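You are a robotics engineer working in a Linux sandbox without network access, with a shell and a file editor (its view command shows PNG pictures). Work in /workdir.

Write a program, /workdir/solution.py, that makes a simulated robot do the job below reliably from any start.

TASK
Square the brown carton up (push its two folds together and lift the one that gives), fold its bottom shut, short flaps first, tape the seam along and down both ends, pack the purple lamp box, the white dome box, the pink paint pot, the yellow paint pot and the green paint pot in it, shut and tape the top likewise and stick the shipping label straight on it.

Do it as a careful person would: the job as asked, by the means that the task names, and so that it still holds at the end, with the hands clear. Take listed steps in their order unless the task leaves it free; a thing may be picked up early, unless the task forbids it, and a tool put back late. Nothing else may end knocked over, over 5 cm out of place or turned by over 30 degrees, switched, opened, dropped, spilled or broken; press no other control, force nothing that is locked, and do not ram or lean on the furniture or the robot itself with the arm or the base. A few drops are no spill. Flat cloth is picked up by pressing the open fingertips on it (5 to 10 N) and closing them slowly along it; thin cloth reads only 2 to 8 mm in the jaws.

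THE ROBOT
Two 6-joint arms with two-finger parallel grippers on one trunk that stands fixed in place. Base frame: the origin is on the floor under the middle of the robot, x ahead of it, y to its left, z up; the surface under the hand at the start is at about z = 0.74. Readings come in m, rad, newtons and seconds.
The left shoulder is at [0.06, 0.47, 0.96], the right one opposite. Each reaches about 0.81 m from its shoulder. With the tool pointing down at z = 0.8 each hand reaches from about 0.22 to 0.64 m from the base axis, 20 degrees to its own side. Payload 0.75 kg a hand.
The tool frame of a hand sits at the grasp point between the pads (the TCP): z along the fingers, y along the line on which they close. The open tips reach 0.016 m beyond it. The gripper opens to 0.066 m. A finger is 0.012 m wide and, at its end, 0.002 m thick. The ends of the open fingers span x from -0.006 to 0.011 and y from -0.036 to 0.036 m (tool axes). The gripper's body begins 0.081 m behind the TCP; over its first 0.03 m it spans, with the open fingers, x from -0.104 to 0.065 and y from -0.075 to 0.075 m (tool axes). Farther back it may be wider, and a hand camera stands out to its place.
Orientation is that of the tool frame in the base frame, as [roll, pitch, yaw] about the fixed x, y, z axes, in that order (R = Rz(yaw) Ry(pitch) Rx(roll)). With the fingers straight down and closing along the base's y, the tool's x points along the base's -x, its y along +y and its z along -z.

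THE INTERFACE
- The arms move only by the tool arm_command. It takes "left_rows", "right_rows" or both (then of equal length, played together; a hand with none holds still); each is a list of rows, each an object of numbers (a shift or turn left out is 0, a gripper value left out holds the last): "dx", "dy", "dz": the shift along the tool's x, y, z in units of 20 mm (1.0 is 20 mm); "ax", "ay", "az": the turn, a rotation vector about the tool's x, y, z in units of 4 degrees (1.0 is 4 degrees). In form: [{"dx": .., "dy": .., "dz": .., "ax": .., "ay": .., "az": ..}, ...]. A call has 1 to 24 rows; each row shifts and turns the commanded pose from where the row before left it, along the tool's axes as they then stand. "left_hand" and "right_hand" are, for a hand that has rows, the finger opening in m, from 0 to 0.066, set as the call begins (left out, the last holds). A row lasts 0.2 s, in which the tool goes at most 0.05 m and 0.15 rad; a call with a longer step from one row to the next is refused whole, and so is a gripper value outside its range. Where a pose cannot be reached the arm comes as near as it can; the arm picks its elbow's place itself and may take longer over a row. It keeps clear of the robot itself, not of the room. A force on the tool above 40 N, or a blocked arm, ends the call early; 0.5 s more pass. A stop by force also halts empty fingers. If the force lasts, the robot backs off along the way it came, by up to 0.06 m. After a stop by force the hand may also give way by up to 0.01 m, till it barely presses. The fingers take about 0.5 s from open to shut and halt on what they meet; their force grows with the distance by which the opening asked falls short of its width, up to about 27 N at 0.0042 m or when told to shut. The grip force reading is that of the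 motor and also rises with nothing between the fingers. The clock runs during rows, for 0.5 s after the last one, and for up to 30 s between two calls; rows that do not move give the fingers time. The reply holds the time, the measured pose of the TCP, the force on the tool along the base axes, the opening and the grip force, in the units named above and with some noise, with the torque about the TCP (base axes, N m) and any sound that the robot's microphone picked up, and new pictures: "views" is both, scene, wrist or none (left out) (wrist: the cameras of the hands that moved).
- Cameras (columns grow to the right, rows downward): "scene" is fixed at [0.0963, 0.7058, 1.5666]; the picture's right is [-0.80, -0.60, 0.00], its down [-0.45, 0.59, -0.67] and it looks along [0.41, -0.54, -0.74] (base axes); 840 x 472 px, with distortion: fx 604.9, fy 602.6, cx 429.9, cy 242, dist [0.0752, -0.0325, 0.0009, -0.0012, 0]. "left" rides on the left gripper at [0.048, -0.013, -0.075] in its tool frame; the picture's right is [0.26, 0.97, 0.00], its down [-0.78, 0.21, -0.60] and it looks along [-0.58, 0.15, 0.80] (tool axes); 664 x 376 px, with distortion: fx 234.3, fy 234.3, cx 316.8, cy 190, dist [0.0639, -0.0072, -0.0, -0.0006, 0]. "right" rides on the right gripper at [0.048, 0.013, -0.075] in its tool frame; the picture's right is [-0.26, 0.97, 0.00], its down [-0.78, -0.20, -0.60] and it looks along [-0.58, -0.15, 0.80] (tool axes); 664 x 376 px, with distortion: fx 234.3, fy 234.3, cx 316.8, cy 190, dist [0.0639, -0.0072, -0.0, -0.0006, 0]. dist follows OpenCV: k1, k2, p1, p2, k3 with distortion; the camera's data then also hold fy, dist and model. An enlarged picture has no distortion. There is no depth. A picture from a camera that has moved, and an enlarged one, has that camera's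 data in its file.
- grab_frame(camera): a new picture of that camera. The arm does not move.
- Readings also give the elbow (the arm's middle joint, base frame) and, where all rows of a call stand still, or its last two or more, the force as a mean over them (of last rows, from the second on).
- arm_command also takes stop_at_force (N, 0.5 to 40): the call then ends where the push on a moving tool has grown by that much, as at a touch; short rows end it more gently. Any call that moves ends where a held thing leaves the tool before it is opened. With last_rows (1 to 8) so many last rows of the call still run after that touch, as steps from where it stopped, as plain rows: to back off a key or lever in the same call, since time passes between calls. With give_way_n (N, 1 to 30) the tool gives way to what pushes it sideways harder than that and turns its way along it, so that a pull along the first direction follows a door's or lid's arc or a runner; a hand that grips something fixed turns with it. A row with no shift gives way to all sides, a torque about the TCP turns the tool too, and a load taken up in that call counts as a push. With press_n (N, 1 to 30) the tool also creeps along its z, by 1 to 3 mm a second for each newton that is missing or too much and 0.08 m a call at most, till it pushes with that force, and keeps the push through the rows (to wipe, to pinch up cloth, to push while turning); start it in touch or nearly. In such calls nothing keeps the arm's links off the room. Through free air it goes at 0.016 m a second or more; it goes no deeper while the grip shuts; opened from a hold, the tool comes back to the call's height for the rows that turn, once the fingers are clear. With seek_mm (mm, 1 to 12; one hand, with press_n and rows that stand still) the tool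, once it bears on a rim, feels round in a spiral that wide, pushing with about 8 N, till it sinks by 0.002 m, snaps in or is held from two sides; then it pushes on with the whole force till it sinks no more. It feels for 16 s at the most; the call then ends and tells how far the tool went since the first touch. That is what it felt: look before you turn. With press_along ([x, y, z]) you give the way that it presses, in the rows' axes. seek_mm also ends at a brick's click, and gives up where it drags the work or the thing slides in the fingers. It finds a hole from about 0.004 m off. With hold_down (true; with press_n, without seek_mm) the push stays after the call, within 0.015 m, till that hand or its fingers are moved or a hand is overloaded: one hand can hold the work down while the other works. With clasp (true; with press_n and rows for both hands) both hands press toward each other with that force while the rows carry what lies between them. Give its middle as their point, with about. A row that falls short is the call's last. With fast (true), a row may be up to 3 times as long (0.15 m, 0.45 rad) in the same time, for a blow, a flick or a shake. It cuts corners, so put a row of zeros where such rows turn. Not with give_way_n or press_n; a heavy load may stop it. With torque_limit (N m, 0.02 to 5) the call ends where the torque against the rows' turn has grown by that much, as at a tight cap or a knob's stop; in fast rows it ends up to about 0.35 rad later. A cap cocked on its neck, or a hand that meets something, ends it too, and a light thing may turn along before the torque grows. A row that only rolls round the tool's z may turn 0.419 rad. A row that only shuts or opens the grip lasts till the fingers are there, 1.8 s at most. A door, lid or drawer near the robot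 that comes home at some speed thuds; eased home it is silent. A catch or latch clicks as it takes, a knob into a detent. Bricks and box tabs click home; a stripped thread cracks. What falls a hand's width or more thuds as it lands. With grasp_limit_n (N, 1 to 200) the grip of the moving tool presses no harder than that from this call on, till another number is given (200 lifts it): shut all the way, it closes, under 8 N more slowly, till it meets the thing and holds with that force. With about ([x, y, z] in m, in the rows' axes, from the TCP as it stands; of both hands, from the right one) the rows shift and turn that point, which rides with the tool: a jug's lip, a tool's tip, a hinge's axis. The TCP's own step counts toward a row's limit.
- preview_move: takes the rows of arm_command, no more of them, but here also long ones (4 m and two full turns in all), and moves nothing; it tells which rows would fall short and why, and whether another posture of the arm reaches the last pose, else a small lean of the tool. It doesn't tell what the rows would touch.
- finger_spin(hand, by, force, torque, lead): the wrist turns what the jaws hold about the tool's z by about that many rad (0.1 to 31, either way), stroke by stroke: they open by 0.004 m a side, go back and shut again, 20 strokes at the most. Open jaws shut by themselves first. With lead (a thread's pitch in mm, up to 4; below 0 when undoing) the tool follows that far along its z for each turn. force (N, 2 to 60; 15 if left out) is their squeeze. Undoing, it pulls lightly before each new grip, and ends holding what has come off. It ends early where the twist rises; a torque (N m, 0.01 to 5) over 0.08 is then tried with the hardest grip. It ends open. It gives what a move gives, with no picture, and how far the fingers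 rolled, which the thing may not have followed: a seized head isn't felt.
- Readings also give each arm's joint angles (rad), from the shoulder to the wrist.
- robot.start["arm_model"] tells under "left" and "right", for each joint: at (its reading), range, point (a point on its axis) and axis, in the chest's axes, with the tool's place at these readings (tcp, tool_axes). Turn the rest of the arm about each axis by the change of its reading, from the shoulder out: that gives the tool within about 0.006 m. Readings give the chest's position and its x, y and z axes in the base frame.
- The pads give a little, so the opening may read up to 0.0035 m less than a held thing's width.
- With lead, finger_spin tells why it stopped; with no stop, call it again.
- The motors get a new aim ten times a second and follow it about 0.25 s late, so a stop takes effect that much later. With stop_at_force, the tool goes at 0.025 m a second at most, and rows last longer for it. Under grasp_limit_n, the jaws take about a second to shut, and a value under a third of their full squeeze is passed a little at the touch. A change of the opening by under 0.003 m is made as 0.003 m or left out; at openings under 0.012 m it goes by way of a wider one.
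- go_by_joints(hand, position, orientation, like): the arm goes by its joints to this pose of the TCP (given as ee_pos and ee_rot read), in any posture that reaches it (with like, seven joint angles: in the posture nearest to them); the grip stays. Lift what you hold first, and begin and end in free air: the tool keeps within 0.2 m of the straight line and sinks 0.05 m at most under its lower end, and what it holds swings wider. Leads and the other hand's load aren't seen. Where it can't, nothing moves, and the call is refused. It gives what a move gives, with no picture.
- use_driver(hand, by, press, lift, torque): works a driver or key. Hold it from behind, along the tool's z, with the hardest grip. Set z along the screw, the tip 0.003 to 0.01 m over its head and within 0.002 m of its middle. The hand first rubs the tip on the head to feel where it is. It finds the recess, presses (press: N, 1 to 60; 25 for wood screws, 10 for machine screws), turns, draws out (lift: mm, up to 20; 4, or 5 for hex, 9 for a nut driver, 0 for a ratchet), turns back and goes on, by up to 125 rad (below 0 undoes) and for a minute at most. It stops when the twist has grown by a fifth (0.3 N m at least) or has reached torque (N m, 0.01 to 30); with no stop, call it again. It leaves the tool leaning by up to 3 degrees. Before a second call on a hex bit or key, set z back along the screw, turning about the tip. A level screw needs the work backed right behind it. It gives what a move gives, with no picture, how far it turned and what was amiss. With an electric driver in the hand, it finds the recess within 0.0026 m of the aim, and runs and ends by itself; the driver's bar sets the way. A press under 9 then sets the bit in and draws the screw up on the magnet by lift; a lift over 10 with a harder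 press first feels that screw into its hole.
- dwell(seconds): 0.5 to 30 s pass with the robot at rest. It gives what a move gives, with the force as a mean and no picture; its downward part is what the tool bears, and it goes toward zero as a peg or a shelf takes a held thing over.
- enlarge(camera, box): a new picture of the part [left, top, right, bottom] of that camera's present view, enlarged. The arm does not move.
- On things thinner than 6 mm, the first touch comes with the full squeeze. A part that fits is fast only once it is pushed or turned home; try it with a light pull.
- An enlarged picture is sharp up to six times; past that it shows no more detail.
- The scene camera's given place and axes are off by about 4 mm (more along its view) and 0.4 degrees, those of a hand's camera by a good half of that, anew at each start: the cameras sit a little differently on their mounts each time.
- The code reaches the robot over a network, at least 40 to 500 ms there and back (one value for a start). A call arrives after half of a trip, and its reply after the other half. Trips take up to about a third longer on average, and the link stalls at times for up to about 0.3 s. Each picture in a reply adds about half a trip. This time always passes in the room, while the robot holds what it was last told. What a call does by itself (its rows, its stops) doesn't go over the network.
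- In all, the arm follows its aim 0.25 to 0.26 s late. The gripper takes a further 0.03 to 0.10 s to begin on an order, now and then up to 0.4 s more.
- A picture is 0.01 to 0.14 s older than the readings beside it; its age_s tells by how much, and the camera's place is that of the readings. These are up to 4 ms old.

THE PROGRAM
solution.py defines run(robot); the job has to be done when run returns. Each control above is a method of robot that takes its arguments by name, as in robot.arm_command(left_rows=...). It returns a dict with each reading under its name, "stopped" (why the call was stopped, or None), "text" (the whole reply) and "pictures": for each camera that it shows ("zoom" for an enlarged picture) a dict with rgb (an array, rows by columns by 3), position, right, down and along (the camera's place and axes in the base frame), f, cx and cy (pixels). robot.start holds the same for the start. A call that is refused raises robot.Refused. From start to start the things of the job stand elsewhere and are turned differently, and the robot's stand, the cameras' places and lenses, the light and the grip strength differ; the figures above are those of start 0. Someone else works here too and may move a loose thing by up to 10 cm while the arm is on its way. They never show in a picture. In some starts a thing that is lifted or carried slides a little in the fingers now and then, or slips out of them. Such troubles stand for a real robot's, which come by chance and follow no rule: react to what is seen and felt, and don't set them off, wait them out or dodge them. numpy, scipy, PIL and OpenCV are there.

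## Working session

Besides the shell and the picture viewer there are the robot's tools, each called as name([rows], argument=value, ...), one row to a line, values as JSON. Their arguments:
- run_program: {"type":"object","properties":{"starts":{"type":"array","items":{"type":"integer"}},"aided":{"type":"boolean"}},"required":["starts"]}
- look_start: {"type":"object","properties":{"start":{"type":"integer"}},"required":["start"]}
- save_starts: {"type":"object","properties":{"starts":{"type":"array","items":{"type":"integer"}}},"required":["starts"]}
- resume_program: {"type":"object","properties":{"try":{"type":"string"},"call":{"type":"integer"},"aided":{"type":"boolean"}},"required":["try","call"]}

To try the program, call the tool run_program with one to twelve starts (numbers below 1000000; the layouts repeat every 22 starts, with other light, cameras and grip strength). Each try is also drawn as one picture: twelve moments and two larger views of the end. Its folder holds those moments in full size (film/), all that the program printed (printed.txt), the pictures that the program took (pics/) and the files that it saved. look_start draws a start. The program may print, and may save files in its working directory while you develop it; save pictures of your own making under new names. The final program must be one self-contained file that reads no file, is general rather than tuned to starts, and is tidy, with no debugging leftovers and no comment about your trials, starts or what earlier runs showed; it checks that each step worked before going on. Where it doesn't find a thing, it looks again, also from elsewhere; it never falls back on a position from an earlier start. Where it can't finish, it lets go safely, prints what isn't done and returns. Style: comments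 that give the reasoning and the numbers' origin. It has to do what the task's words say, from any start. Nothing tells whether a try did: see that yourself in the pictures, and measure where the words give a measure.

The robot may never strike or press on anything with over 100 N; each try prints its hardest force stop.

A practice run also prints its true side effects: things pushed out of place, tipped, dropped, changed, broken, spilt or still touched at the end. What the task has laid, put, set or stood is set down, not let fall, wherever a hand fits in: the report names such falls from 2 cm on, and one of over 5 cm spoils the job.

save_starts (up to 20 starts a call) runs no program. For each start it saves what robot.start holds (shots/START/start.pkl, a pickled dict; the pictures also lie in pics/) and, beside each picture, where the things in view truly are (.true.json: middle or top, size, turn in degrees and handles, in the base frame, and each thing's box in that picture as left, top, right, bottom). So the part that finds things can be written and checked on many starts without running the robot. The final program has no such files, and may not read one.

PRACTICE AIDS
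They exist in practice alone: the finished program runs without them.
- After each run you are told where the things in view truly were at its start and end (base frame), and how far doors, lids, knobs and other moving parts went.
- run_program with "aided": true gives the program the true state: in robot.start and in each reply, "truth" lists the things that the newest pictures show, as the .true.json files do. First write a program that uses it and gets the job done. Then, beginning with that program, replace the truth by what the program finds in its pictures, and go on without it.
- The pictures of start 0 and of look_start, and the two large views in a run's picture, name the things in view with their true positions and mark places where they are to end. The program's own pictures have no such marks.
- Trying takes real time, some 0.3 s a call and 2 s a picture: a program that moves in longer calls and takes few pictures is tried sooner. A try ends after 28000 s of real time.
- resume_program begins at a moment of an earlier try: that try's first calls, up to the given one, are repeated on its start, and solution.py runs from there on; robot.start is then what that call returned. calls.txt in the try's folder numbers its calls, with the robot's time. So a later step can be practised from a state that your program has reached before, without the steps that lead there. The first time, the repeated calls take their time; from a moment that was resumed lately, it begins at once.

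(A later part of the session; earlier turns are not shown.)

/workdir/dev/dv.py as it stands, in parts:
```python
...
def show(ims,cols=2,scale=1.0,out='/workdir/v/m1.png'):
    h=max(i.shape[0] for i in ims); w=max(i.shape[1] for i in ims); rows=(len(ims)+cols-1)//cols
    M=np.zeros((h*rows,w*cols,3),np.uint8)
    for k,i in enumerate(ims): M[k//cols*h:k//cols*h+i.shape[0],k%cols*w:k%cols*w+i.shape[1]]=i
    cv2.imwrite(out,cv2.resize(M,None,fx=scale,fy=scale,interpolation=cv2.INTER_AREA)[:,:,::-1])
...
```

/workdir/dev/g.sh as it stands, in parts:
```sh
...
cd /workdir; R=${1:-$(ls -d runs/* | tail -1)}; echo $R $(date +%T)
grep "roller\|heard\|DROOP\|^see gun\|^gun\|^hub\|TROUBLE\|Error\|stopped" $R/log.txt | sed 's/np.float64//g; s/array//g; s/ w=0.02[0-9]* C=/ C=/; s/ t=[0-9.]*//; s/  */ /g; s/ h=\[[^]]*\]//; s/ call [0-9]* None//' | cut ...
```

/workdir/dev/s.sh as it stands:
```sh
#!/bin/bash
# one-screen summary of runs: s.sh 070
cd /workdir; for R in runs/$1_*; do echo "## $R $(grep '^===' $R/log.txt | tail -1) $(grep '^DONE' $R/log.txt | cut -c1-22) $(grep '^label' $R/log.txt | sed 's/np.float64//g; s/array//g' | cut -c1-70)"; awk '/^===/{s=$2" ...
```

```bash
cd /workdir && N=12 dev/s.sh 100; python - <<'E'
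import sys; sys.path.insert(0,'dev')
from dv import *
fs=sorted(glob.glob('runs/100_*/ends17.png')); print(fs)
ims=[cv2.putText(cv2.imread(f)[:,:,::-1].copy(),f.split('/')[1],(10,30),0,1,(255,255,0),2) for f in fs]
print(ims[0].shape)
show(ims,3,0.6)
E
```

```text
## runs/100_start43 === 17 label n 556 clock 1568.6 DONE 1684.2 cpu 174.59 label (([  0., -39.,   1.]), ((0.003950236513633987), (1.4636444623759
## runs/100_start45 === 17 label n 573 clock 1441.8 DONE 1549.2 cpu 184.05 label (([ 7., 40.,  1.]), ((0.007158910531638176), (0.2136385825890160
## runs/100_start47 === 17 label n 564 clock 1352.2 DONE 1440.2 cpu 174.93 label (([ 3., 45.,  1.]), ((0.0039725171358978096), (0.408550525972372
   [11 pack] TROUBLE 386 a move was stopped (stopped in row 5 (left hand): the held thing left the tool; the commanded pose is now the measured one) pack:152 carry:112 pi
## runs/100_start48 === 17 label n 670 clock 1732.9 DONE 1821.4 cpu 218.13 label (([ 6., 39.,  1.]), ((0.007697977211903378), (0.9388340673380672
   [0 square] TROUBLE 90 a fingertip missed its fold square:226 open_up:183 break_open:162
   [9 pack] TROUBLE 347 the dome was moved pack:152 carry:112 pick_up:70 see_thing:258
## runs/100_start49 === 17 label n 600 clock 1482.5 DONE 1573.3 cpu 207.40 label (([ 7., 44.,  1.]), ((0.0068007352543677235), (0.463434250941040
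   [5 lay_down] TROUBLE 225 the carton was moved lay_down:160 hold_down:39 press_on:27 confirm_carton:228
   [5 lay_down] TROUBLE 253 the left hand has no hold of the flap lay_down:166 turn_carton:93 pinches:87
## runs/100_start50 === 17 label n 532 clock 1400.7 DONE 1542.2 cpu 169.82 label (([12., 42.,  1.]), ((0.012020815280171314), (0.3107883045805856
   [0 square] TROUBLE 34 the pink is not in the left hand as it should be square:217 clear:137 carry:112 pick_up:75 holds:65
   [17 label] TROUBLE 547 a move was stopped (stopped in row 7 (left hand): the arm was blocked (hand on something outside); the commanded pose is now the measured one) l
## runs/100_start52 === 4 tape n 144 clock 443.6  
   [3 fold_long_flaps] TROUBLE 124 the carton was moved fold_long_flaps:86 push_flaps:44 confirm_carton:228
   [4 tape] TROUBLE 155 the carton was moved tape:235 lay_strip:200 hold_down:39 press_on:27 confirm_carton:228
   [4 tape] TROUBLE 190 a move was stopped (stopped in row 7 (right hand): the arm was blocked; the commanded pose is now the measured one) tape:235 lay_strip:208 start_s
   [4 tape] TROUBLE 235 the tape does not take tape:235 lay_strip:208 start_strip:155
   [4 tape] TROUBLE 281 the tape does not take tape:235 lay_strip:208 start_strip:155
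   [4 tape] TROUBLE 332 the tape does not take tape:235 lay_strip:208 start_strip:155
   [4 tape] TROUBLE 390 the right hand cannot reach [0.171 0.252 1.043] tape:235 lay_strip:221 lay_tail:167 run_tape:159 roll:46 gun_track:30 solve:50
   [4 tape] TROUBLE 441 a move was stopped (stopped in row 9 (right hand): the arm was blocked; the commanded pose is now the measured one) tape:235 lay_strip:208 start_s
   [4 tape] dv.Trouble: the step failed each time
## runs/100_start53 === 17 label n 585 clock 1371.0 DONE 1456.6 cpu 183.96 label (([  7., -42.,   1.]), ((0.007500000000000002), (1.0076473777523
   [0 square] TROUBLE 53 a move was stopped (stopped in row 5 (left hand): the held thing left the tool; the commanded pose is now the measured one) square:217 clear:137 
   [16 tape] TROUBLE 494 a move was stopped (stopped in row 11 (right hand): the arm was blocked; the commanded pose is now the measured one) tape:235 lay_strip:208 start
   [16 tape] TROUBLE 503 a move was stopped (stopped in row 9 (right hand): the arm was blocked; the commanded pose is now the measured one) withdraw:33 put_gun_back:132 
## runs/100_start54 === 16 tape n 440 clock 1099.6  
   [16 tape] TROUBLE 510 the tape does not hold the flaps tape:243
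   [16 tape] TROUBLE 585 the tape does not hold the flaps tape:243
   [16 tape] TROUBLE 657 the tape does not hold the flaps tape:243
   [16 tape] TROUBLE 719 the tape does not hold the flaps tape:243
   [16 tape] TROUBLE 787 the tape does not hold the flaps tape:243
   [16 tape] TROUBLE 857 the tape does not hold the flaps tape:243
   [16 tape] TROUBLE 930 the tape does not hold the flaps tape:243
   [16 tape] dv.Trouble: the step failed each time
## runs/100_start55 === 17 label n 627 clock 1591.1 DONE 1683.3 cpu 195.12 label (([11., 42.,  1.]), ((0.010746118955674165), (0.0454846185437498
   [8 pack] TROUBLE 271 the lamp was moved pack:152 carry:112 pick_up:70 see_thing:258
## runs/100_start57 === 17 label n 543 clock 1372.9 DONE 1468.9 cpu 174.71 label (([11., 41.,  1.]), ((0.011402824010488212), (0.3415514020358782
   [0 square] TROUBLE 36 the right hand cannot reach [0.443 0.011 0.769] square:221 slide_flat:94 <genexpr>:94 solve:50
## runs/100_start58 === 16 tape n 454 clock 1218.4  
   [16 tape] TROUBLE 526 the tape does not hold the flaps tape:243
   [16 tape] TROUBLE 588 the tape does not hold the flaps tape:243
   [16 tape] TROUBLE 653 the tape does not hold the flaps tape:243
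   [16 tape] TROUBLE 716 the tape does not hold the flaps tape:243
   [16 tape] TROUBLE 781 the tape does not hold the flaps tape:243
   [16 tape] TROUBLE 843 the tape does not hold the flaps tape:243
   [16 tape] TROUBLE 890 the tape tore tape:235 lay_strip:219 run_tape:161
   [16 tape] dv.Trouble: the step failed each time
['runs/100_start43/ends17.png', 'runs/100_start45/ends17.png', 'runs/100_start47/ends17.png', 'runs/100_start48/ends17.png', 'runs/100_start49/ends17.png', 'runs/100_start50/ends17.png', 'runs/100_start53/ends17.png', 'runs/100_start55/ends17.png', 'runs/100_start57/ends17.png']
(377, 664, 3)
```

View /workdir/v/m1.png

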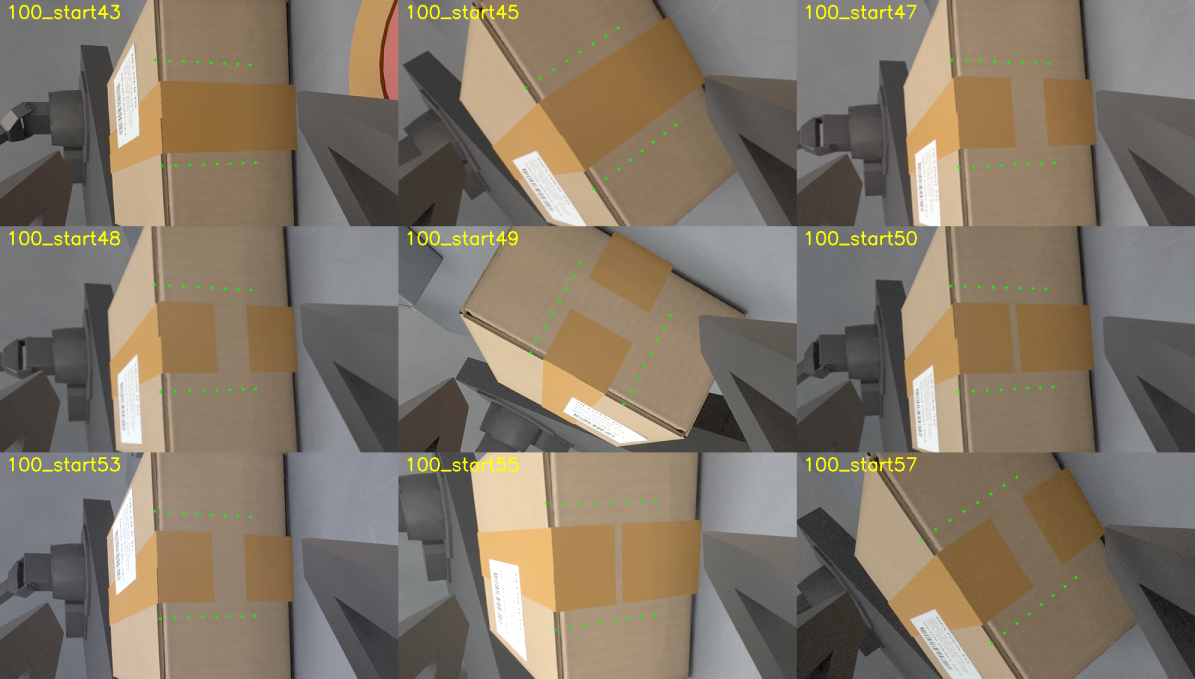

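```bash
cd /workdir && sed 's/np.float64//g' runs/100_start52/log.txt | awk '/^=== 1 /{p=1} p' | cut -c1-260 | head -110
```

```text
=== 1 stand_up -1 n 84 clock 233.7
   SAW n=85 d=0.035 moved=0 mid=[ 0.413 -0.058  0.829] open=94.3  | err=[-2.4  0.5  0.5] [-0.  -0.   0.4] true open=94 
   ROUND lamp 87 moved None true [-3. -2. -0.]
   ROUND gun 87 moved None true [-2. -1.  0.]
SAVED stand_up-1_0_0 after call 87
  turn left ('back', -1) 6.72 1 [ 0.0068 -0.      0.0721] [-0.6428  0.     -0.766 ]
  turn left ('back', -1) 7.05 0.5 [ 0.0068 -0.      0.0721] [-0.6428  0.     -0.766 ]
  turn left ('back', -1) 6.57 2 [ 0.0068 -0.      0.0721] [-0.6428  0.     -0.766 ]
stand left 6.5740592477111415
   SAW n=91 d=0.035 moved=0 mid=[ 0.413 -0.058  0.829] open=94.1  | err=[-2.5  0.8  0.5] [0.1 0.  0.4] true open=94 
[pinched] n=93 t=252.0
   l p=[ 0.291 -0.063  0.914] e=[ 2  0 -1] a=[0.4 0.3 0.1] F=[ 1 -4  0] w=0.0022 eq=[-0.2  0.1 -0.1  0.2 -0.4 -0.3] q=[ 1.43  0.71  1.73 -2.13  1.15  1.  ]
   r p=[ 0.367 -0.408  1.092] e=[-4 -3  0] a=[-0.2  0.3 -0. ] F=[ 3 -1  1] w=0.0659 eq=[-0.4 -0.6  0.4 -0.   0.6 -0.3] q=[ 0.19 -0.31  1.81 -0.    1.41 -0.01]
   CARTON  n=93: c=[0.418, -0.066, 0.742] yaw=-82.0 tilt=0 Bb=-0 Fb=0 Lb=-0 Rb=0 Bt=0 Bw=86 Lw=94 Rw=94
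[turned] n=95 t=259.9
   l p=[0.447 0.037 1.017] e=[ 1 -1 -3] a=[0.5 0.1 0.1] F=[ 6 -7  0] w=0.0022 eq=[ 0.1  0.6 -0.5 -0.5  0.4  0.4] q=[ 0.84  0.35  1.39 -0.01  0.71  0.01]
   r p=[ 0.366 -0.409  1.092] e=[-5 -3  0] a=[-0.2  0.4 -0. ] F=[2 0 0] w=0.0659 eq=[-0.4 -0.7  0.5 -0.   0.6 -0.3] q=[ 0.19 -0.31  1.81 -0.    1.41 -0.01]
   CARTON  n=95: c=[0.33, -0.085, 0.884] yaw=-48.0 tilt=87 Bb=-2 Fb=0 Lb=-0 Rb=0 Bt=0 Bw=89 Lw=91 Rw=91
pinch 0.0022
[down] n=96 t=261.4
   l p=[0.447 0.037 1.001] e=[ 1 -1  2] a=[-0.3 -0.   0.1] F=[ 0 -1 10] w=0.0022 eq=[-0.1  0.1 -0.6  0.2  0.1  0.1] q=[0.84 0.36 1.44 0.   0.65 0.  ]
   r p=[ 0.366 -0.409  1.092] e=[-5 -3  0] a=[-0.2  0.4 -0. ] F=[1 0 0] w=0.0659 eq=[-0.4 -0.7  0.5 -0.   0.6 -0.3] q=[ 0.19 -0.31  1.81 -0.    1.41 -0.01]
   CARTON  n=96: c=[0.327, -0.087, 0.876] yaw=-48.0 tilt=90 Bb=-0 Fb=0 Lb=-0 Rb=0 Bt=0 Bw=90 Lw=90 Rw=90
=== 2 fold_short_flaps n 98 clock 264.5
   SAW n=101 d=0.032 moved=3 mid=[ 0.388 -0.028  0.876] open=90.2 f-1=1 b-1=-0 | err=[-0.9 -0.7 -0.3] [ 0.   0.1 -0.6] true open=90 0 0
   ROUND lamp 103 moved None true [-3. -2. -0.]
   ROUND dome 103 moved None true [-1.  1.  0.]
   ROUND gun 103 moved None true [-2. -1.  0.]
SAVED fold_short_flaps_-1_0 after call 103
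flap left left 8.05 [[-0.6, -0.0, -0.8], [-0.6, -0.0, -0.8], [-0.6, -0.0, -0.8], [-0.6, 0.0, -0.8], [-0.5, 0.0, -0.9], [-0.5, 0.0, -0.9], [-0.3, 0.0, -0.9], [-0.2, -0.0, -1.0], [0.0, -0.0, -1.0], [0.0, -0.0, -1.0]]
flap right right 7.15 [[0.7, -0.3, -0.6], [0.8, -0.2, -0.6], [0.8, -0.2, -0.6], [0.8, -0.2, -0.6], [0.6, -0.0, -0.8], [0.5, 0.0, -0.9], [0.3, -0.0, -0.9], [0.2, 0.0, -1.0], [-0.0, 0.0, -1.0], [0.0, 0.0, -1.0]]
   SAW n=107 d=0.045 moved=5 mid=[ 0.384 -0.026  0.876] open=84.6 f-1=3 b-1=0 | err=[-5.6  1.  -0.3] [-0.   0.1 -0.3] true open=90 0 -0
lags [9.3 7.9] [0. 0.]
lags [ 0.4 -0.6] [5.6 4.7]
[pushed] n=110 t=307.2
   l p=[0.328 0.035 0.904] e=[ 2 -2  5] a=[-0.6 -0.4 -0.2] F=[ 3 -2  7] w=0.04 eq=[-0.  -0.1 -0.7 -0.   0.1 -0.2] q=[ 1.01  0.61  1.19  0.    1.35 -2.46]
   r p=[ 0.452 -0.098  0.898] e=[-5  5  2] a=[0.7 0.  0.3] F=[-4  1  3] w=0.0 eq=[ 0.5 -0.5  0.7  0.6 -0.6  0.1] q=[0.76 0.72 1.02 0.01 1.4  1.08]
   CARTON  n=110: c=[0.33, -0.089, 0.877] yaw=-47.0 tilt=90 Fb=0 Lb=154 Rb=150 Lt=-0 Rt=0 Bw=90 Lw=90 Rw=90
=== 3 fold_long_flaps n 112 clock 327.6
   SAW n=117 d=0.032 moved=1 mid=[ 0.389 -0.028  0.876] open=90.5 f-1=2 b-1=-1 | err=[-1.6 -1.8 -0.4] [ 0.   0.  -0.4] true open=90 0 -0
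   ROUND lamp 119 moved None true [-3. -2. -0.]
   ROUND dome 119 moved None true [-1.  1.  0.]
   ROUND gun 119 moved None true [-2. -1.  0.]
SAVED fold_long_flaps_-1_0 after call 119
flap left back 0.74 [[-0.4, 0.7, -0.5], [-0.4, 0.7, -0.5], [-0.4, 0.7, -0.5], [-0.4, 0.7, -0.5], [-0.3, 0.6, -0.7], [-0.3, 0.6, -0.7]]
flap right front 0.38 [[0.0, -0.6, -0.8], [0.0, -0.6, -0.8], [-0.0, -0.6, -0.8], [0.0, -0.6, -0.8], [0.0, -0.6, -0.8], [0.0, -0.6, -0.8]]
   SAW n=124 d=0.062 moved=8 mid=[ 0.381 -0.027  0.876] open=86.8 f-1=6 b-1=-4 | err=[-9.4  0.1 -0.3] [0.1 0.  1.8] true open=90 0 -0
TROUBLE 124 the carton was moved fold_long_flaps:86 push_flaps:44 confirm_carton:228
[trouble] n=124 t=361.4
   l p=[0.489 0.066 1.008] e=[ 1 -3 -2] a=[ 0.1 -0.1 -0.1] F=[-5  3  0] w=0.0 eq=[ 0.2  0.7 -0.9 -0.1 -0.1  0.2] q=[ 0.47  0.7   1.    1.03  1.35 -0.82]
   r p=[ 0.282 -0.126  1.006] e=[-2  0 -2] a=[-0.1 -0.1  0.1] F=[-1  1  2] w=0.0 eq=[ 0.3 -0.   0.5 -0.5 -0.4  0.6] q=[ 1.11 -0.18  2.12 -0.43  0.58 -2.23]
   CARTON  n=124: c=[0.33, -0.088, 0.876] yaw=-47.0 tilt=90 Bb=-0 Fb=0 Lb=94 Rb=93 Bt=0 Ft=0 Bw=90 Lw=90
   SAW n=133 d=0.037 moved=8 mid=[ 0.389 -0.028  0.876] open=90.2 f-1=3 b-1=-1 | err=[-2.1 -1.7 -0.4] [ 0.   0.  -0.6] true open=90 0 -4
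   ROUND lamp 135 moved None true [-3. -2. -0.]
   ROUND dome 135 moved None true [-1.  1.  0.]
   ROUND gun 135 moved None true [-2. -1.  0.]
SAVED fold_long_flaps_-1_1 after call 135
flap left back 0.71 [[-0.4, 0.7, -0.5], [-0.4, 0.7, -0.5], [-0.4, 0.7, -0.5], [-0.4, 0.7, -0.5], [-0.3, 0.6, -0.7], [-0.3, 0.6, -0.7]]
flap right front 0.52 [[0.0, -0.6, -0.8], [0.0, -0.6, -0.8], [-0.0, -0.6, -0.8], [0.0, -0.6, -0.8], [0.0, -0.6, -0.8], [0.0, -0.6, -0.8]]
   SAW n=141 d=0.062 moved=9 mid=[ 0.38  -0.025  0.876] open=86.0 f-1=6 b-1=-4 | err=[-10.1   1.9  -0.3] [0.1 0.  1.8] true open=90 0 -0
lags [7.  7.6] [0. 0.]
[pushed] n=142 t=424.9
   l p=[0.423 0.004 0.948] e=[9 6 8] a=[-0.5 -1.   1.1] F=[5 2 8] w=0.0 eq=[-1.  -0.9  0.1 -0.1  0.2 -0.1] q=[ 0.68  0.68  1.11 -2.34 -1.17  2.22]
   r p=[ 0.357 -0.055  0.943] e=[-2  1  8] a=[ 0.7 -0.8  0.2] F=[-4 -3 11] w=0.0 eq=[ 0.4 -1.   0.3 -1.4 -0.2  1.2] q=[ 1.02  0.21  1.88 -0.48  0.39 -2.48]
   CARTON  n=142: c=[0.331, -0.088, 0.876] yaw=-46.0 tilt=90 Bb=87 Fb=90 Lb=94 Rb=93 Bt=2 Ft=0 Bw=90 Lw=90
=== 4 tape n 144 clock 443.6
   SAW n=150 d=0.049 moved=18 mid=[ 0.377 -0.015  0.876] open=75.8 f-1=52 b-1=54 | err=[-12.8  12.7  -0.4] [ 0.1  0.  -0.7] true open=90 54 54
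   ROUND lamp 152 moved None true [-3. -2. -0.]
   ROUND gun 152 moved None true [-2. -1.  0.]
SAVED tape_-1_0 after call 152
gun 12 -0.14999999999999997 14.1 [ 0.1365  0.6293  1.6491 -2.8713 -0.8913 -0.2202] [-0.2375  0.8039  1.3731 -2.0531 -1.6572 -0.4147]
hold 0.4412295168563663 [ 1.0417  0.3559  1.499  -0.0972  0.9486  0.2758]
   SAW n=155 d=0.050 moved=18 mid=[0.37  0.002 0.876] open=62.2 f-1=52 b-1=55 | err=[-20.2  29.3  -0.3] [-0.   0.   0.1] true open=90 54 54
TROUBLE 155 the carton was moved tape:235 lay_strip:200 hold_down:39 press_on:27 confirm_carton:228
[trouble] n=155 t=476.8
   l p=[0.33  0.033 1.019] e=[-1  0 -3] a=[ 0.4  0.2 -0. ] F=[-4  6 -2] w=0.0659 eq=[ 0.2  0.3  0.1 -0.1  0.1  0.2] q=[ 1.04  0.32  1.31 -0.09  1.18  0.25]
   r p=[ 0.367 -0.406  1.09 ] e=[-3 -1 -2] a=[ 0.1  0.1 -0.1] F=[3 1 0] w=0.0 eq=[-0.1 -0.6  0.9  0.1 -0.2  0.1] q=[ 0.2  -0.31  1.82  0.    1.4   0.  ]
   CARTON  n=155: c=[0.33, -0.09, 0.876] yaw=-46.0 tilt=90 Bb=54 Fb=54 Lb=94 Rb=93 Bt=1 Lt=-0 Bw=90 Lw=90
   SAW n=160 d=0.063 moved=4 mid=[0.37  0.006 0.876] open=59.4 f-1=37 b-1=54 | err=[-15.   46.8   1.8] [  3.8   0.1 -14.8] true open=62 54 54
   ROUND lamp 162 moved None true [-3. -2. -0.]
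   ROUND gun 162 moved None true [-2. -1.  0.]
SAVED tape_-1_1 after call 162
gun 12 -0.14999999999999997 14.1 [ 0.1365  0.6293  1.6491 -2.8713 -0.8913 -0.2202] [-0.2375  0.8039  1.3731 -2.0531 -1.6572 -0.4147]
hold 0.4412295168563663 [ 1.0365  0.2912  1.5979 -0.1046  0.9156  0.2941]
   SAW n=165 d=0.045 moved=9 mid=[0.365 0.013 0.876] open=56.6 f-1=33 b-1=53 | err=[-25.4  40.1  -0.3] [-0.   0.   0.5] true open=90 54 54
pressed left [-0.4 -0.4 -2.7]
[hold] n=167 t=516.6
   l p=[0.324 0.052 0.945] e=[ 2 -4 17] a=[-1.9 -1.6 -0.2] F=[ 2 -4 21] w=0.0651 eq=[ 0.2 -1.5 -0.7 -0.5 -0.3  0.1] q=[ 1.04  0.3   1.6  -0.11  0.92  0.3 ]
   r p=[ 0.366 -0.407  1.091] e=[-5 -1 -1] a=[ 0.1 -0.1 -0.1] F=[1 0 0] w=0.0 eq=[-0.1 -1.   1.   0.1 -0.1  0.1] q=[ 0.2  -0.32  1.82  0.    1.4   0.  ]
   CARTON  n=167: c=[0.33, -0.089, 0.877] yaw=-46.0 tilt=90 Bb=90 Fb=90 Lb=94 Rb=93 Bt=1 Lt=-0 Bw=90 Lw=90
gun 12 -0.14999999999999997 14.1 [ 0.1365  0.6293  1.6491 -2.8713 -0.8913 -0.2202] [-0.2375  0.8039  1.3731 -2.0531 -1.6572 -0.4147]
   SAW gun 171 [ 2.7 -0.3  0. ] err (array([4.5, 0.4, 0. ]), (0.2))
hub 0.7542901568942599 [-0.001 -0.001  0.   ]
   DROOP gripped n=177/177 t=534.5 2.3 yaw 11.3 c=[-3. -0. -2.] h=[-96. -19.   2.] tilt=5 w=0.0229 ff=33.0 model=[0. 0. 0.]
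see gun 1.93 3 0.0 0.0 -0.0
   DROOP seen n=182/182 t=549.3 3.1 yaw 11.0 c=[1. 0. 2.] h=[-93. -18.   7.] tilt=92 w=0.0218 ff=33.2 model=[0. 3. 0.]
   call 183 None ['heard: rip']
SAVED pre after call 183
  [-158  -36 -152    0    0] n=184 roller=[-167    1  -39] true=[-169    4  -42] pitch=-151 pry=1 dr=0 c=[-1  1  3] t6=-0.20 w=21.8 ff=33 C=[328 -87]
  [-136  -32 -152    5    0] n=185 roller=[-157   -3  -31] true=[-167    5  -54] pitch=-151 pry=8 dr=-1 c=[-3  5  5] t6=-0.54 w=23.3 ff=33 C=[326 -86]
  [-136  -30 -152    7    0] n=186 roller=[-158    0  -41] true=[-166    6  -57] pitch=-149 pry=6 dr=-1 c=[-4  3  4] t6=-1.11 w=24.8 ff=33 C=[326 -85]
  [-136  -28 -152    9    0] n=187 roller=[-159    0  -42] true=[-164    3  -56] pitch=-149 pry=4 dr=1 c=[-2  4  4] t6=-1.24 w=25.9 ff=34 C=[324 -82]
   call 188 stopped in row 7 (right hand): the arm was blocked; the commanded pose is now the measured one ['stopped in row 7 (right hand): the arm was blocked; the commanded pose is now the measured one']
TROUBLE 190 a move was stopped (stopped in row 7 (right hand): the arm was blocked; the commanded pose is now the measured one) tape:235 lay_strip:208 start_strip:151 roll:48 move:186 play:140 after_stop:148
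[trouble] n=190 t=565.9
   l p=[0.32  0.056 0.946] e=[ 0  0 -1] a=[-0.1  0.1  0. ] F=[ 2 -4 11] w=0.0659 eq=[ 0.   0.   0.1  0.1 -0.1  0. ] q=[ 1.04  0.29  1.6  -0.1   0.94  0.3 ]
   r p=[ 0.593 -0.242  0.946] e=[-1  0 -1] a=[-0.3  0.2  0.3] F=[ 4 -2 -8] w=0.0255 eq=[-0.1  0.   0.  -0.5  0.2  0.2] q=[ 0.21  0.56  1.9  -0.7  -0.98  1.68]
   CARTON  n=190: c=[0.323, -0.08, 0.879] yaw=-45.0 tilt=89 Bb=90 Fb=90 Lb=94 Rb=94 Lt=-0 Bw=92 Lw=88
see gun 1.63 4 -0.002 0.003 9.169803278652278
   DROOP seen n=197/197 t=579.9 4.1 yaw 21.4 c=[-5.  6.  2.] h=[-94. -29.   8.] tilt=90 w=0.0241 ff=32.9 model=[0.3 4.  9.2]
```

```bash
cd /workdir && sed 's/np.float64//g' runs/100_start53/log.txt | awk '/^=== 16 /{p=1} p' | cut -c1-260 | head -60; grep -h -- "\[-158 \|\[-136 " runs/100_*/log.txt | cut -c1-170 | head -80
```

```text
=== 16 tape n 461 clock 1076.4
   SAW n=466 d=0.016 moved=1 mid=[ 0.392 -0.008  0.793] open=89.0 f1=52 b1=54 | err=[ 2.2 -0.4  0.9] [ 0.2 -0.1  0.4] true open=91 53 54
   ROUND gun 468 moved [-5. -4.  0.] true [-11.  -6.   0.]
SAVED tape_1_0 after call 468
gun 17 -0.5999999999999999 19.9 [-0.1621  0.7322  1.4678 -2.8693 -1.1253 -0.7321] [-0.3606  0.8013  1.3825 -2.0331 -1.6293 -0.408 ]
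hold 0.4412295168563663 [ 1.0329  0.4911  1.5815 -0.1492  0.7397  0.391 ]
   SAW n=470 d=0.017 moved=1 mid=[ 0.391 -0.007  0.793] open=89.0 f1=52 b1=54 | err=[0.9 0.6 0.7] [ 0.1 -0.   0.4] true open=91 53 54
pressed left [-0.4 -0.8 -2.4]
[hold] n=472 t=1097.9
   l p=[0.342 0.036 0.862] e=[ 4 -8 19] a=[-2.5 -1.7  0. ] F=[ 4 -4 15] w=0.0659 eq=[ 0.2 -1.8 -0.3 -0.5 -0.9  0.6] q=[ 1.04  0.49  1.59 -0.16  0.73  0.4 ]
   r p=[ 0.37  -0.411  1.095] e=[ 0 -1  2] a=[-0.3 -0.1  0. ] F=[ 2  1 -1] w=0.0 eq=[-0.1  0.  -0.3 -0.3  0.2 -0.1] q=[ 0.2  -0.3   1.79 -0.    1.4  -0.  ]
   CARTON  n=472: c=[0.457, 0.053, 0.792] yaw=-43.0 tilt=90 Bb=90 Fb=90 Lb=90 Bt=90 Ft=90 Lt=96 Bw=89 Lw=91
gun 17 -0.5999999999999999 19.9 [-0.1621  0.7322  1.4678 -2.8693 -1.1253 -0.7321] [-0.3606  0.8013  1.3825 -2.0331 -1.6293 -0.408 ]
   SAW gun 476 [-4.6 -5.4  0. ] err (array([6.3, 0.5, 0. ]), (0.7))
hub 0.8169008625878228 [0.    0.001 0.   ]
   DROOP gripped n=481/481 t=1113.8 1.2 yaw 10.7 c=[-6.  4. -2.] h=[-100.  -14.   -0.] tilt=11 w=0.0226 ff=30.0 model=[0. 0. 0.]
   call 485 None ['heard: rip']
see gun 0.18 47 -0.002 -0.003 -6.621008342276062
   DROOP seen n=487/484 t=1130.1 107.9 yaw 93.9 c=[-135.  -30.   84.] h=[-128. -123.  104.] tilt=96 w=0.0238 ff=29.8 model=[0. 0. 0.]
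SAVED pre after call 488
  [-158  -36 -152    0    0] n=489 roller=[-193  -15   11] true=[-377  -39  152] pitch=-150 pry=83 dr=108 c=[-134  -33   84] t6=-0.06 w=23.4 ff=30 C=[456  54]
  [-136  -32 -152    5    0] n=490 roller=[-170  -15   23] true=[-375  -38  156] pitch=-150 pry=83 dr=109 c=[-149  -12   83] t6=-0.28 w=23.8 ff=30 C=[453  56]
  [-136  -30 -152    7    0] n=491 roller=[-167  -15   18] true=[-128   32  -83] pitch=-149 pry=14 dr=-11 c=[74 27 33] t6=-0.65 w=27.7 ff=30 C=[453  56]
   call 492 stopped in row 11 (right hand): the arm was blocked; the commanded pose is now the measured one ['stopped in row 11 (right hand): the arm was blocked; the commanded pose is now the measured one']
TROUBLE 494 a move was stopped (stopped in row 11 (right hand): the arm was blocked; the commanded pose is now the measured one) tape:235 lay_strip:208 start_strip:151 roll:48 move:186 play:140 after_stop:148
[trouble] n=494 t=1144.0
   l p=[0.339 0.039 0.862] e=[ 0 -1  0] a=[-0.1 -0.1 -0.1] F=[ 1 -3 11] w=0.0659 eq=[ 0.1  0.   0.  -0.1 -0.1  0.1] q=[ 1.04  0.49  1.59 -0.15  0.74  0.41]
   r p=[ 0.636 -0.243  0.917] e=[ 0  0 -1] a=[-0.7 -0.2  0.2] F=[ 8  0 -9] w=0.0304 eq=[-0.1  0.   0.  -0.5  0.2 -0.4] q=[ 0.2   0.79  1.67 -0.67 -1.1   1.65]
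   CARTON  n=494: c=[0.453, 0.056, 0.792] yaw=-42.0 tilt=90 Bb=90 Lb=90 Bt=90 Ft=90 Lt=96 Bw=89 Lw=91
see gun 0.29 -10 -0.006 -0.0015 -22.71640589150843
   DROOP seen n=499/499 t=1153.2 -12.2 yaw 34.0 c=[60. 43. 32.] h=[-19. -10.  15.] tilt=88 w=0.0293 ff=29.9 model=[ 0.   0.  18.8]
gun 17 -0.5999999999999999 19.9 [-0.1595  0.7297  1.4709 -2.8686 -1.124  -0.4022] [-0.3594  0.8     1.3799 -2.0322 -1.6301 -0.0763]
   call 500 None ['heard: snap']
   call 501 stopped in row 9 (right hand): the arm was blocked; the commanded pose is now the measured one ['stopped in row 9 (right hand): the arm was blocked; the commanded pose is now the measured one']
TROUBLE 503 a move was stopped (stopped in row 9 (right hand): the arm was blocked; the commanded pose is now the measured one) withdraw:33 put_gun_back:132 go:112 travel:155 move:186 play:140 after_stop:148
[trouble] n=503 t=1161.0
   l p=[0.227 0.441 1.035] e=[-2  0 -2] a=[-0.1  0.5  0.1] F=[ 3 -1  2] w=0.0659 eq=[-0.1  0.   0.3  0.2  0.2  0. ] q=[ 0.2  -0.79  2.31  0.01  1.4  -0.01]
   r p=[ 0.592 -0.362  0.999] e=[0 0 1] a=[-0.  -0.1 -0. ] F=[-6  1  0] w=0.0289 eq=[ 0.  -0.1  0.1  0.   0.   0. ] q=[-0.17  0.66  1.46 -1.54 -1.48  0.72]
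   CARTON  n=503: c=[0.453, 0.057, 0.792] yaw=-42.0 tilt=90 Rb=90 Bt=54 Rt=96 Bw=89 Lw=91 Rw=91
see gun 0.15 -8 0.014 0.003 -5.084943084981125
   DROOP seen n=505/505 t=1163.8 1.8 yaw 2.5 c=[ 75. -19.   4.] h=[-20. -23.   7.] tilt=89 w=0.0234 ff=29.9 model=[ 0.   0.  18.8]
gun 17 -0.5999999999999999 19.9 [-0.1595  0.7297  1.4709 -2.8686 -1.124  -0.4022] [-0.3594  0.8     1.3799 -2.0322 -1.6301 -0.0763]
gun 17 -0.5999999999999999 19.9 [-0.1621  0.7322  1.4678 -2.8693 -1.1253 -0.7321] [-0.3606  0.8013  1.3825 -2.0331 -1.6293 -0.408 ]
   DROOP down n=508/508 t=1174.0 1.2 yaw 9.5 c=[70.  1. -0.] h=[-24. -15.   2.] tilt=17 w=0.0218 ff=30.0 model=[0. 0. 0.]
   SAW n=515 d=0.016 moved=5 mid=[ 0.388 -0.004  0.793] open=89.0 f1=53 b1=54 | err=[ 2.5 -0.5  0.9] [ 0.1 -0.1  0.5] true open=91 53 54
   ROUND gun 517 moved [71. 27.  0.] true [66. 25.  0.]
SAVED tape_1_2 after call 517
gun 16 -0.5999999999999999 19.0 [-0.0869  0.9375  1.0511 -2.8886 -1.2995 -0.5919] [-0.3347  0.8433  1.2965 -2.0042 -1.6132 -0.3515]
hold 0.4412295168563663 [ 1.0372  0.4787  1.603  -0.1546  0.7318  0.4036]
   SAW n=519 d=0.019 moved=2 mid=[ 0.387 -0.003  0.793] open=89.0 f1=53 b1=54 | err=[1.2 0.7 0.7] [-0.   0.   0.5] true open=91 54 54
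pressed left [-0.6 -1.3 -2.3]
[hold] n=521 t=1198.2
   l p=[0.339 0.039 0.862] e=[ 3 -8 19] a=[-2.4 -1.4  0.5] F=[ 1 -3 14] w=0.0659 eq=[ 0.2 -1.5 -0.8 -0.4 -0.4  1. ] q=[ 1.04  0.49  1.6  -0.16  0.73  0.42]
   r p=[ 0.366 -0.411  1.091] e=[-3 -1 -2] a=[-0.2  0.6  0.2] F=[2 0 0] w=0.0499 eq=[ 0.1 -0.2  0.5 -0.1  0.3 -0.1] q=[ 0.2  -0.3   1.81 -0.    1.41 -0.  ]
   CARTON  n=521: c=[0.453, 0.057, 0.792] yaw=-42.0 tilt=90 Bb=90 Fb=90 Lb=90 Bt=90 Ft=90 Lt=96 Bw=89 Lw=91
gun 16 -0.5999999999999999 19.0 [-0.0869  0.9375  1.0511 -2.8886 -1.2995 -0.5919] [-0.3347  0.8433  1.2965 -2.0042 -1.6132 -0.3515]
   SAW gun 525 [ 1.1 -1.8  0. ] err (array([5.6, 0.6, 0. ]), (1.1))
hub 0.7722187042236328 [0.0005 0.002  0.    ]
   DROOP gripped n=530/530 t=1214.1 0.4 yaw 10.2 c=[-5.  2. -2.] h=[-99. -15.  -1.] tilt=11 w=0.0226 ff=29.7 model=[0. 0. 0.]
see gun 2.04 7 0.002 0.0 -0.0
  [-158  -36 -152    0    0] n=170 roller=[-157    2  -39] true=[-158   -2  -38] pitch=-152 pry=-0 dr=1 c=[-2  0 -2] t6=-0.01 w=21.8 ff=25 C=[342 -87]
  [-136  -32 -152    5    0] n=171 roller=[-132    3  -35] true=[-135   -1  -37] pitch=-153 pry=1 dr=0 c=[-3  0 -2] t6=-0.19 w=21.8 ff=24 C=[342 -87]
  [-136  -30 -152    7    0] n=172 roller=[-132    3  -34] true=[-135   -2  -36] pitch=-153 pry=1 dr=1 c=[-3  1 -3] t6=-0.26 w=21.8 ff=25 C=[341 -87]
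  [-158  -36 -152    0    0] n=509 roller=[-157    1  -40] true=[-157   -3  -40] pitch=-152 pry=-0 dr=1 c=[ 0  0 -2] t6=0.07 w=21.6 ff=30 C=[461  54]
  [-136  -32 -152    5    0] n=510 roller=[-138    2  -35] true=[-137   -4  -36] pitch=-153 pry=0 dr=1 c=[ 1  0 -3] t6=-0.22 w=21.6 ff=30 C=[461  54]
  [-158  -36 -152    0    0] n=158 roller=[-158    1  -39] true=[-158    4  -38] pitch=-152 pry=-0 dr=-0 c=[0 0 2] t6=-0.02 w=21.7 ff=33 C=[323 -82]
  [-136  -32 -152    5    0] n=159 roller=[-137    2  -37] true=[-138    2  -39] pitch=-153 pry=1 dr=1 c=[-1  0  2] t6=-0.27 w=21.7 ff=33 C=[323 -82]
  [-158  -36 -152    0    0] n=529 roller=[-159    1  -39] true=[-160    5  -38] pitch=-152 pry=0 dr=-1 c=[-2 -1  3] t6=0.07 w=21.7 ff=28 C=[451  58]
  [-136  -32 -152    5    0] n=530 roller=[-133    1  -34] true=[-135    5  -34] pitch=-153 pry=0 dr=-0 c=[-3  0  3] t6=-0.15 w=21.7 ff=28 C=[451  58]
  [-158  -36 -152    0    0] n=183 roller=[-159    0  -35] true=[-161   -2  -32] pitch=-152 pry=-0 dr=1 c=[-2 -1  0] t6=0.10 w=21.8 ff=30 C=[356 -79]
  [-136  -32 -152    5    0] n=184 roller=[-134    2  -34] true=[-135   -1  -33] pitch=-153 pry=0 dr=1 c=[-2 -2  0] t6=-0.22 w=21.8 ff=30 C=[356 -79]
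  [-158  -36 -152    0    0] n=523 roller=[-157    2  -41] true=[-157    5  -38] pitch=-152 pry=-0 dr=0 c=[-1 -1  3] t6=-0.02 w=21.8 ff=31 C=[475  55]
  [-136  -32 -152    5    0] n=524 roller=[-133    3  -33] true=[-134    6  -32] pitch=-153 pry=0 dr=-0 c=[-1 -1  3] t6=-0.12 w=21.8 ff=31 C=[475  55]
  [-158  -36 -152    0    0] n=205 roller=[-157    1  -35] true=[-159    7  -34] pitch=-152 pry=-0 dr=-0 c=[-2  0  5] t6=0.10 w=21.8 ff=24 C=[322 -81]
  [-136  -32 -152    5    0] n=206 roller=[-132    2  -35] true=[-134    3  -36] pitch=-152 pry=1 dr=1 c=[-2  0  4] t6=-0.19 w=21.8 ff=24 C=[322 -80]
  [-158  -36 -152    0    0] n=630 roller=[-157    1  -39] true=[-160    1  -35] pitch=-152 pry=-1 dr=1 c=[-3 -1  3] t6=0.00 w=21.6 ff=29 C=[462  62]
  [-136  -32 -152    5    0] n=631 roller=[-131    2  -34] true=[-134    2  -33] pitch=-153 pry=0 dr=1 c=[-3  0  3] t6=-0.13 w=21.6 ff=29 C=[462  62]
  [-136  -30 -152    7    0] n=632 roller=[-130    2  -32] true=[-134    1  -31] pitch=-153 pry=1 dr=1 c=[-4  0  3] t6=-0.21 w=21.6 ff=29 C=[462  62]
  [-158  -36 -152    0    0] n=165 roller=[-158    1  -42] true=[-159   -1  -40] pitch=-152 pry=-0 dr=1 c=[-2 -1  0] t6=-0.07 w=21.7 ff=26 C=[335 -81]
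  [-136  -32 -152    5    0] n=166 roller=[-130    2  -35] true=[-132   -2  -35] pitch=-153 pry=0 dr=1 c=[-2  0 -1] t6=-0.18 w=21.7 ff=26 C=[335 -81]
  [-136  -30 -152    7    0] n=167 roller=[-129    2  -34] true=[-132    0  -34] pitch=-153 pry=1 dr=1 c=[-4  0  0] t6=-0.18 w=21.7 ff=26 C=[335 -81]
  [-158  -36 -152    0    0] n=559 roller=[-158    2  -36] true=[-159    2  -36] pitch=-152 pry=0 dr=0 c=[-1  0  1] t6=0.06 w=21.7 ff=30 C=[445  54]
  [-136  -32 -152    5    0] n=560 roller=[-131    2  -32] true=[-134    2  -35] pitch=-153 pry=1 dr=0 c=[-2  1  1] t6=-0.16 w=21.7 ff=30 C=[445  54]
  [-158  -36 -152    0    0] n=164 roller=[-159    2  -36] true=[-159    4  -34] pitch=-152 pry=-0 dr=0 c=[-1 -1  2] t6=0.04 w=21.7 ff=24 C=[357 -81]
  [-136  -32 -152    5    0] n=165 roller=[-133    2  -35] true=[-135    6  -37] pitch=-152 pry=1 dr=-0 c=[-1  0  3] t6=-0.18 w=21.7 ff=24 C=[357 -81]
  [-158  -36 -152    0    0] n=487 roller=[-158    1  -40] true=[-159    3  -38] pitch=-152 pry=-0 dr=0 c=[-1  0  2] t6=-0.09 w=21.7 ff=24 C=[476  55]
  [-136  -32 -152    5    0] n=488 roller=[-135    1  -34] true=[-138    1  -37] pitch=-153 pry=1 dr=1 c=[-2  1  2] t6=-0.19 w=21.7 ff=24 C=[476  55]
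  [-158  -36 -152    0    0] n=184 roller=[-167    1  -39] true=[-169    4  -42] pitch=-151 pry=1 dr=0 c=[-1  1  3] t6=-0.20 w=21.8 ff=33 C=[328 -87]
  [-136  -32 -152    5    0] n=185 roller=[-157   -3  -31] true=[-167    5  -54] pitch=-151 pry=8 dr=-1 c=[-3  5  5] t6=-0.54 w=23.3 ff=33 C=[326 -86]
  [-136  -30 -152    7    0] n=186 roller=[-158    0  -41] true=[-166    6  -57] pitch=-149 pry=6 dr=-1 c=[-4  3  4] t6=-1.11 w=24.8 ff=33 C=[326 -85]
  [-136  -28 -152    9    0] n=187 roller=[-159    0  -42] true=[-164    3  -56] pitch=-149 pry=4 dr=1 c=[-2  4  4] t6=-1.24 w=25.9 ff=34 C=[324 -82]
  [-158  -36 -152    0    0] n=230 roller=[-165    2  -39] true=[-166    5  -39] pitch=-151 pry=0 dr=0 c=[-1  0  3] t6=-0.10 w=21.8 ff=34 C=[316 -74]
  [-136  -32 -152    5    0] n=231 roller=[-159   -3  -30] true=[-164    3  -38] pitch=-152 pry=3 dr=-0 c=[-3  2  4] t6=-0.42 w=22.2 ff=33 C=[316 -73]
  [-136  -30 -152    7    0] n=232 roller=[-155   -1  -29] true=[-165    3  -50] pitch=-151 pry=7 dr=0 c=[-5  5  4] t6=-0.57 w=22.9 ff=33 C=[316 -73]
  [-136  -28 -152    9    0] n=233 roller=[-152    0  -33] true=[-164    4  -54] pitch=-151 pry=8 dr=0 c=[-7  5  4] t6=-0.79 w=24.8 ff=33 C=[315 -73]
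  [-136  -26 -152   11    0] n=234 roller=[-154    0  -39] true=[-162    1  -53] pitch=-149 pry=5 dr=1 c=[-4  4  3] t6=-1.30 w=25.9 ff=33 C=[315 -71]
  [-158  -36 -152    0    0] n=235 roller=[-162    2  -40] true=[-165    1  -40] pitch=-152 pry=-0 dr=2 c=[-3  2  3] t6=-0.04 w=25.5 ff=33 C=[315 -73]
  [-158  -36 -152    0    0] n=276 roller=[-166    0  -40] true=[-165    0  -41] pitch=-151 pry=0 dr=1 c=[1 0 2] t6=-0.19 w=21.8 ff=33 C=[312 -66]
  [-136  -32 -152    5    0] n=277 roller=[-160   -4  -31] true=[-164   -1  -39] pitch=-152 pry=3 dr=0 c=[-2  2  3] t6=-0.49 w=22.2 ff=33 C=[311 -65]
  [-136  -30 -152    7    0] n=278 roller=[-159   -3  -27] true=[-163   -1  -41] pitch=-152 pry=5 dr=0 c=[-1  3  3] t6=-0.52 w=22.6 ff=33 C=[310 -65]
  [-136  -28 -152    9    0] n=279 roller=[-153   -3  -29] true=[-163    0  -51] pitch=-152 pry=8 dr=0 c=[-4  5  3] t6=-0.72 w=24.1 ff=33 C=[310 -65]
  [-136  -26 -152   11    0] n=280 roller=[-155   -1  -36] true=[-162    0  -50] pitch=-150 pry=5 dr=1 c=[-3  3  3] t6=-1.18 w=25.2 ff=33 C=[310 -64]
  [-158  -36 -152    0    0] n=281 roller=[-161    2  -41] true=[-164    2  -45] pitch=-151 pry=1 dr=1 c=[-2  2  2] t6=-0.09 w=25.2 ff=33 C=[310 -65]
  [-158  -36 -152    0    0] n=327 roller=[-165    0  -39] true=[-166    0  -42] pitch=-151 pry=1 dr=1 c=[1 1 3] t6=-0.22 w=21.8 ff=27 C=[305 -57]
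  [-136  -32 -152    5    0] n=328 roller=[-156   -3  -31] true=[-165    0  -50] pitch=-152 pry=7 dr=0 c=[-4  4  4] t6=-0.44 w=22.9 ff=31 C=[305 -56]
  [-136  -30 -152    7    0] n=329 roller=[-154   -1  -35] true=[-164    3  -54] pitch=-151 pry=7 dr=-0 c=[-5  5  4] t6=-0.72 w=24.4 ff=33 C=[304 -56]
  [-136  -28 -152    9    0] n=330 roller=[-157   -1  -42] true=[-163    2  -52] pitch=-149 pry=4 dr=1 c=[-3  3  4] t6=-1.25 w=25.2 ff=33 C=[304 -54]
  [-136  -26 -152   11    0] n=331 roller=[-157   -1  -37] true=[-161   -2  -45] pitch=-149 pry=3 dr=2 c=[-2  3  3] t6=-1.28 w=25.9 ff=33 C=[303 -53]
  [-158  -36 -152    0    0] n=332 roller=[-162    2  -41] true=[-164    0  -41] pitch=-151 pry=-0 dr=2 c=[-2  1  2] t6=-0.12 w=25.5 ff=33 C=[303 -55]
  [-158  -36 -152    0    0] n=375 roller=[-160    1  -38] true=[-162    2  -37] pitch=-152 pry=-0 dr=0 c=[-2  1  2] t6=-0.02 w=21.8 ff=27 C=[289 -44]
  [-136  -32 -152    5    0] n=376 roller=[-153   -5  -31] true=[-160   -3  -43] pitch=-152 pry=4 dr=0 c=[-4  3  2] t6=-0.40 w=22.6 ff=29 C=[289 -43]
  [-142    8 -145    5    0] n=377 roller=[-148   -2    5] true=[-158    1  -10] pitch=-145 pry=6 dr=0 c=[-4  4  3] t6=-0.44 w=23.7 ff=33 C=[288 -43]
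  [-158  -36 -152    0    0] n=435 roller=[-164    1  -39] true=[-164    9  -42] pitch=-152 pry=1 dr=-1 c=[0 1 6] t6=-0.11 w=21.8 ff=33 C=[309 -46]
  [-136  -32 -152    5    0] n=436 roller=[-158   -2  -32] true=[-163    4  -43] pitch=-151 pry=4 dr=-0 c=[-3  3  6] t6=-0.47 w=22.2 ff=33 C=[308 -45]
  [-136  -30 -152    7    0] n=437 roller=[-152   -1  -31] true=[-162    8  -51] pitch=-151 pry=7 dr=-1 c=[-5  4  6] t6=-0.62 w=22.9 ff=33 C=[308 -45]
  [-136  -28 -152    9    0] n=438 roller=[-150    1  -36] true=[-162    9  -60] pitch=-151 pry=9 dr=-1 c=[-6  5  6] t6=-0.86 w=25.2 ff=34 C=[308 -45]
  [-158  -36 -152    0    0] n=182 roller=[-159    2  -39] true=[-159    4  -37] pitch=-152 pry=-0 dr=1 c=[ 0 -1  4] t6=0.02 w=21.8 ff=26 C=[343 -86]
  [-136  -32 -152    5    0] n=183 roller=[-130    2  -35] true=[-130    4  -34] pitch=-153 pry=-0 dr=1 c=[0 0 4] t6=-0.11 w=21.8 ff=26 C=[343 -86]
  [-136  -30 -152    7    0] n=184 roller=[-130    2  -34] true=[-130    3  -33] pitch=-153 pry=-0 dr=1 c=[0 0 4] t6=-0.23 w=21.8 ff=26 C=[343 -86]
  [-158  -36 -152    0    0] n=489 roller=[-193  -15   11] true=[-377  -39  152] pitch=-150 pry=83 dr=108 c=[-134  -33   84] t6=-0.06 w=23.4 ff=30 C=[456  54]
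  [-136  -32 -152    5    0] n=490 roller=[-170  -15   23] true=[-375  -38  156] pitch=-150 pry=83 dr=109 c=[-149  -12   83] t6=-0.28 w=23.8 ff=30 C=[453  56]
  [-136  -30 -152    7    0] n=491 roller=[-167  -15   18] true=[-128   32  -83] pitch=-149 pry=14 dr=-11 c=[74 27 33] t6=-0.65 w=27.7 ff=30 C=[453  56]
  [-158  -36 -152    0    0] n=539 roller=[-158    2  -40] true=[-158    4  -37] pitch=-152 pry=-1 dr=0 c=[-1 -1  3] t6=-0.00 w=21.8 ff=30 C=[453  57]
  [-136  -32 -152    5    0] n=540 roller=[-132    2  -35] true=[-132    3  -33] pitch=-153 pry=-0 dr=1 c=[-1 -1  3] t6=-0.13 w=21.8 ff=30 C=[453  57]
  [-136  -30 -152    7    0] n=541 roller=[-132    2  -34] true=[-133    2  -34] pitch=-153 pry=0 dr=1 c=[-1  0  3] t6=-0.25 w=21.8 ff=29 C=[453  57]
  [-158  -36 -152    0    0] n=170 roller=[-159    1  -39] true=[-160   -8  -34] pitch=-152 pry=-0 dr=1 c=[-3 -3 -6] t6=0.05 w=21.6 ff=33 C=[379 -72]
  [-136  -32 -152    5    0] n=171 roller=[-134    2  -37] true=[-136  -10  -34] pitch=-153 pry=0 dr=2 c=[-3 -3 -6] t6=-0.24 w=21.6 ff=33 C=[379 -72]
  [-158  -36 -152    0    0] n=471 roller=[-157    3  -41] true=[-159   -5  -37] pitch=-152 pry=0 dr=1 c=[-4 -2 -5] t6=0.06 w=21.6 ff=33 C=[495  67]
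  [-136  -32 -152    5    0] n=472 roller=[-133    2  -36] true=[-135   -8  -35] pitch=-152 pry=1 dr=2 c=[-3 -2 -5] t6=-0.24 w=21.6 ff=33 C=[495  67]
  [-158  -36 -152    0    0] n=541 roller=[-157    3  -40] true=[-159  -11  -34] pitch=-152 pry=-1 dr=3 c=[-4 -4 -7] t6=0.11 w=21.6 ff=33 C=[495  68]
  [-136  -32 -152    5    0] n=542 roller=[-133    2  -35] true=[-136  -10  -32] pitch=-152 pry=0 dr=2 c=[-5 -1 -6] t6=-0.15 w=21.6 ff=32 C=[495  68]
  [-136  -30 -152    7    0] n=543 roller=[-133    1  -34] true=[-136  -12  -30] pitch=-153 pry=0 dr=3 c=[-5 -3 -7] t6=-0.23 w=21.6 ff=33 C=[495  68]
  [-158  -36 -152    0    0] n=616 roller=[-159    2  -40] true=[-161   -3  -37] pitch=-152 pry=0 dr=1 c=[-4 -2 -4] t6=0.01 w=21.6 ff=33 C=[495  68]
  [-136  -32 -152    5    0] n=617 roller=[-134    3  -36] true=[-137   -5  -35] pitch=-152 pry=1 dr=1 c=[-4 -2 -4] t6=-0.29 w=21.6 ff=33 C=[495  68]
  [-158  -36 -152    0    0] n=682 roller=[-157    2  -40] true=[-160   -9  -35] pitch=-152 pry=0 dr=2 c=[-5 -3 -6] t6=0.00 w=21.6 ff=33 C=[494  68]
  [-136  -32 -152    5    0] n=683 roller=[-132    2  -37] true=[-136  -10  -32] pitch=-153 pry=1 dr=2 c=[-6 -3 -7] t6=-0.16 w=21.6 ff=33 C=[494  68]
  [-158  -36 -152    0    0] n=750 roller=[-156    1  -40] true=[-158   -2  -36] pitch=-152 pry=0 dr=0 c=[-3 -3 -3] t6=0.06 w=21.6 ff=33 C=[494  68]
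  [-136  -32 -152    5    0] n=751 roller=[-134    1  -36] true=[-136   -2  -35] pitch=-152 pry=1 dr=1 c=[-3 -1 -2] t6=-0.25 w=21.6 ff=32 C=[494  68]
  [-158  -36 -152    0    0] n=813 roller=[-158    2  -40] true=[-160   -5  -37] pitch=-152 pry=0 dr=1 c=[-3 -2 -4] t6=-0.03 w=21.6 ff=28 C=[495  67]
  [-136  -32 -152    5    0] n=814 roller=[-133    3  -34] true=[-136   -5  -34] pitch=-153 pry=1 dr=1 c=[-3 -2 -5] t6=-0.17 w=22.0 ff=27 C=[495  67]
```

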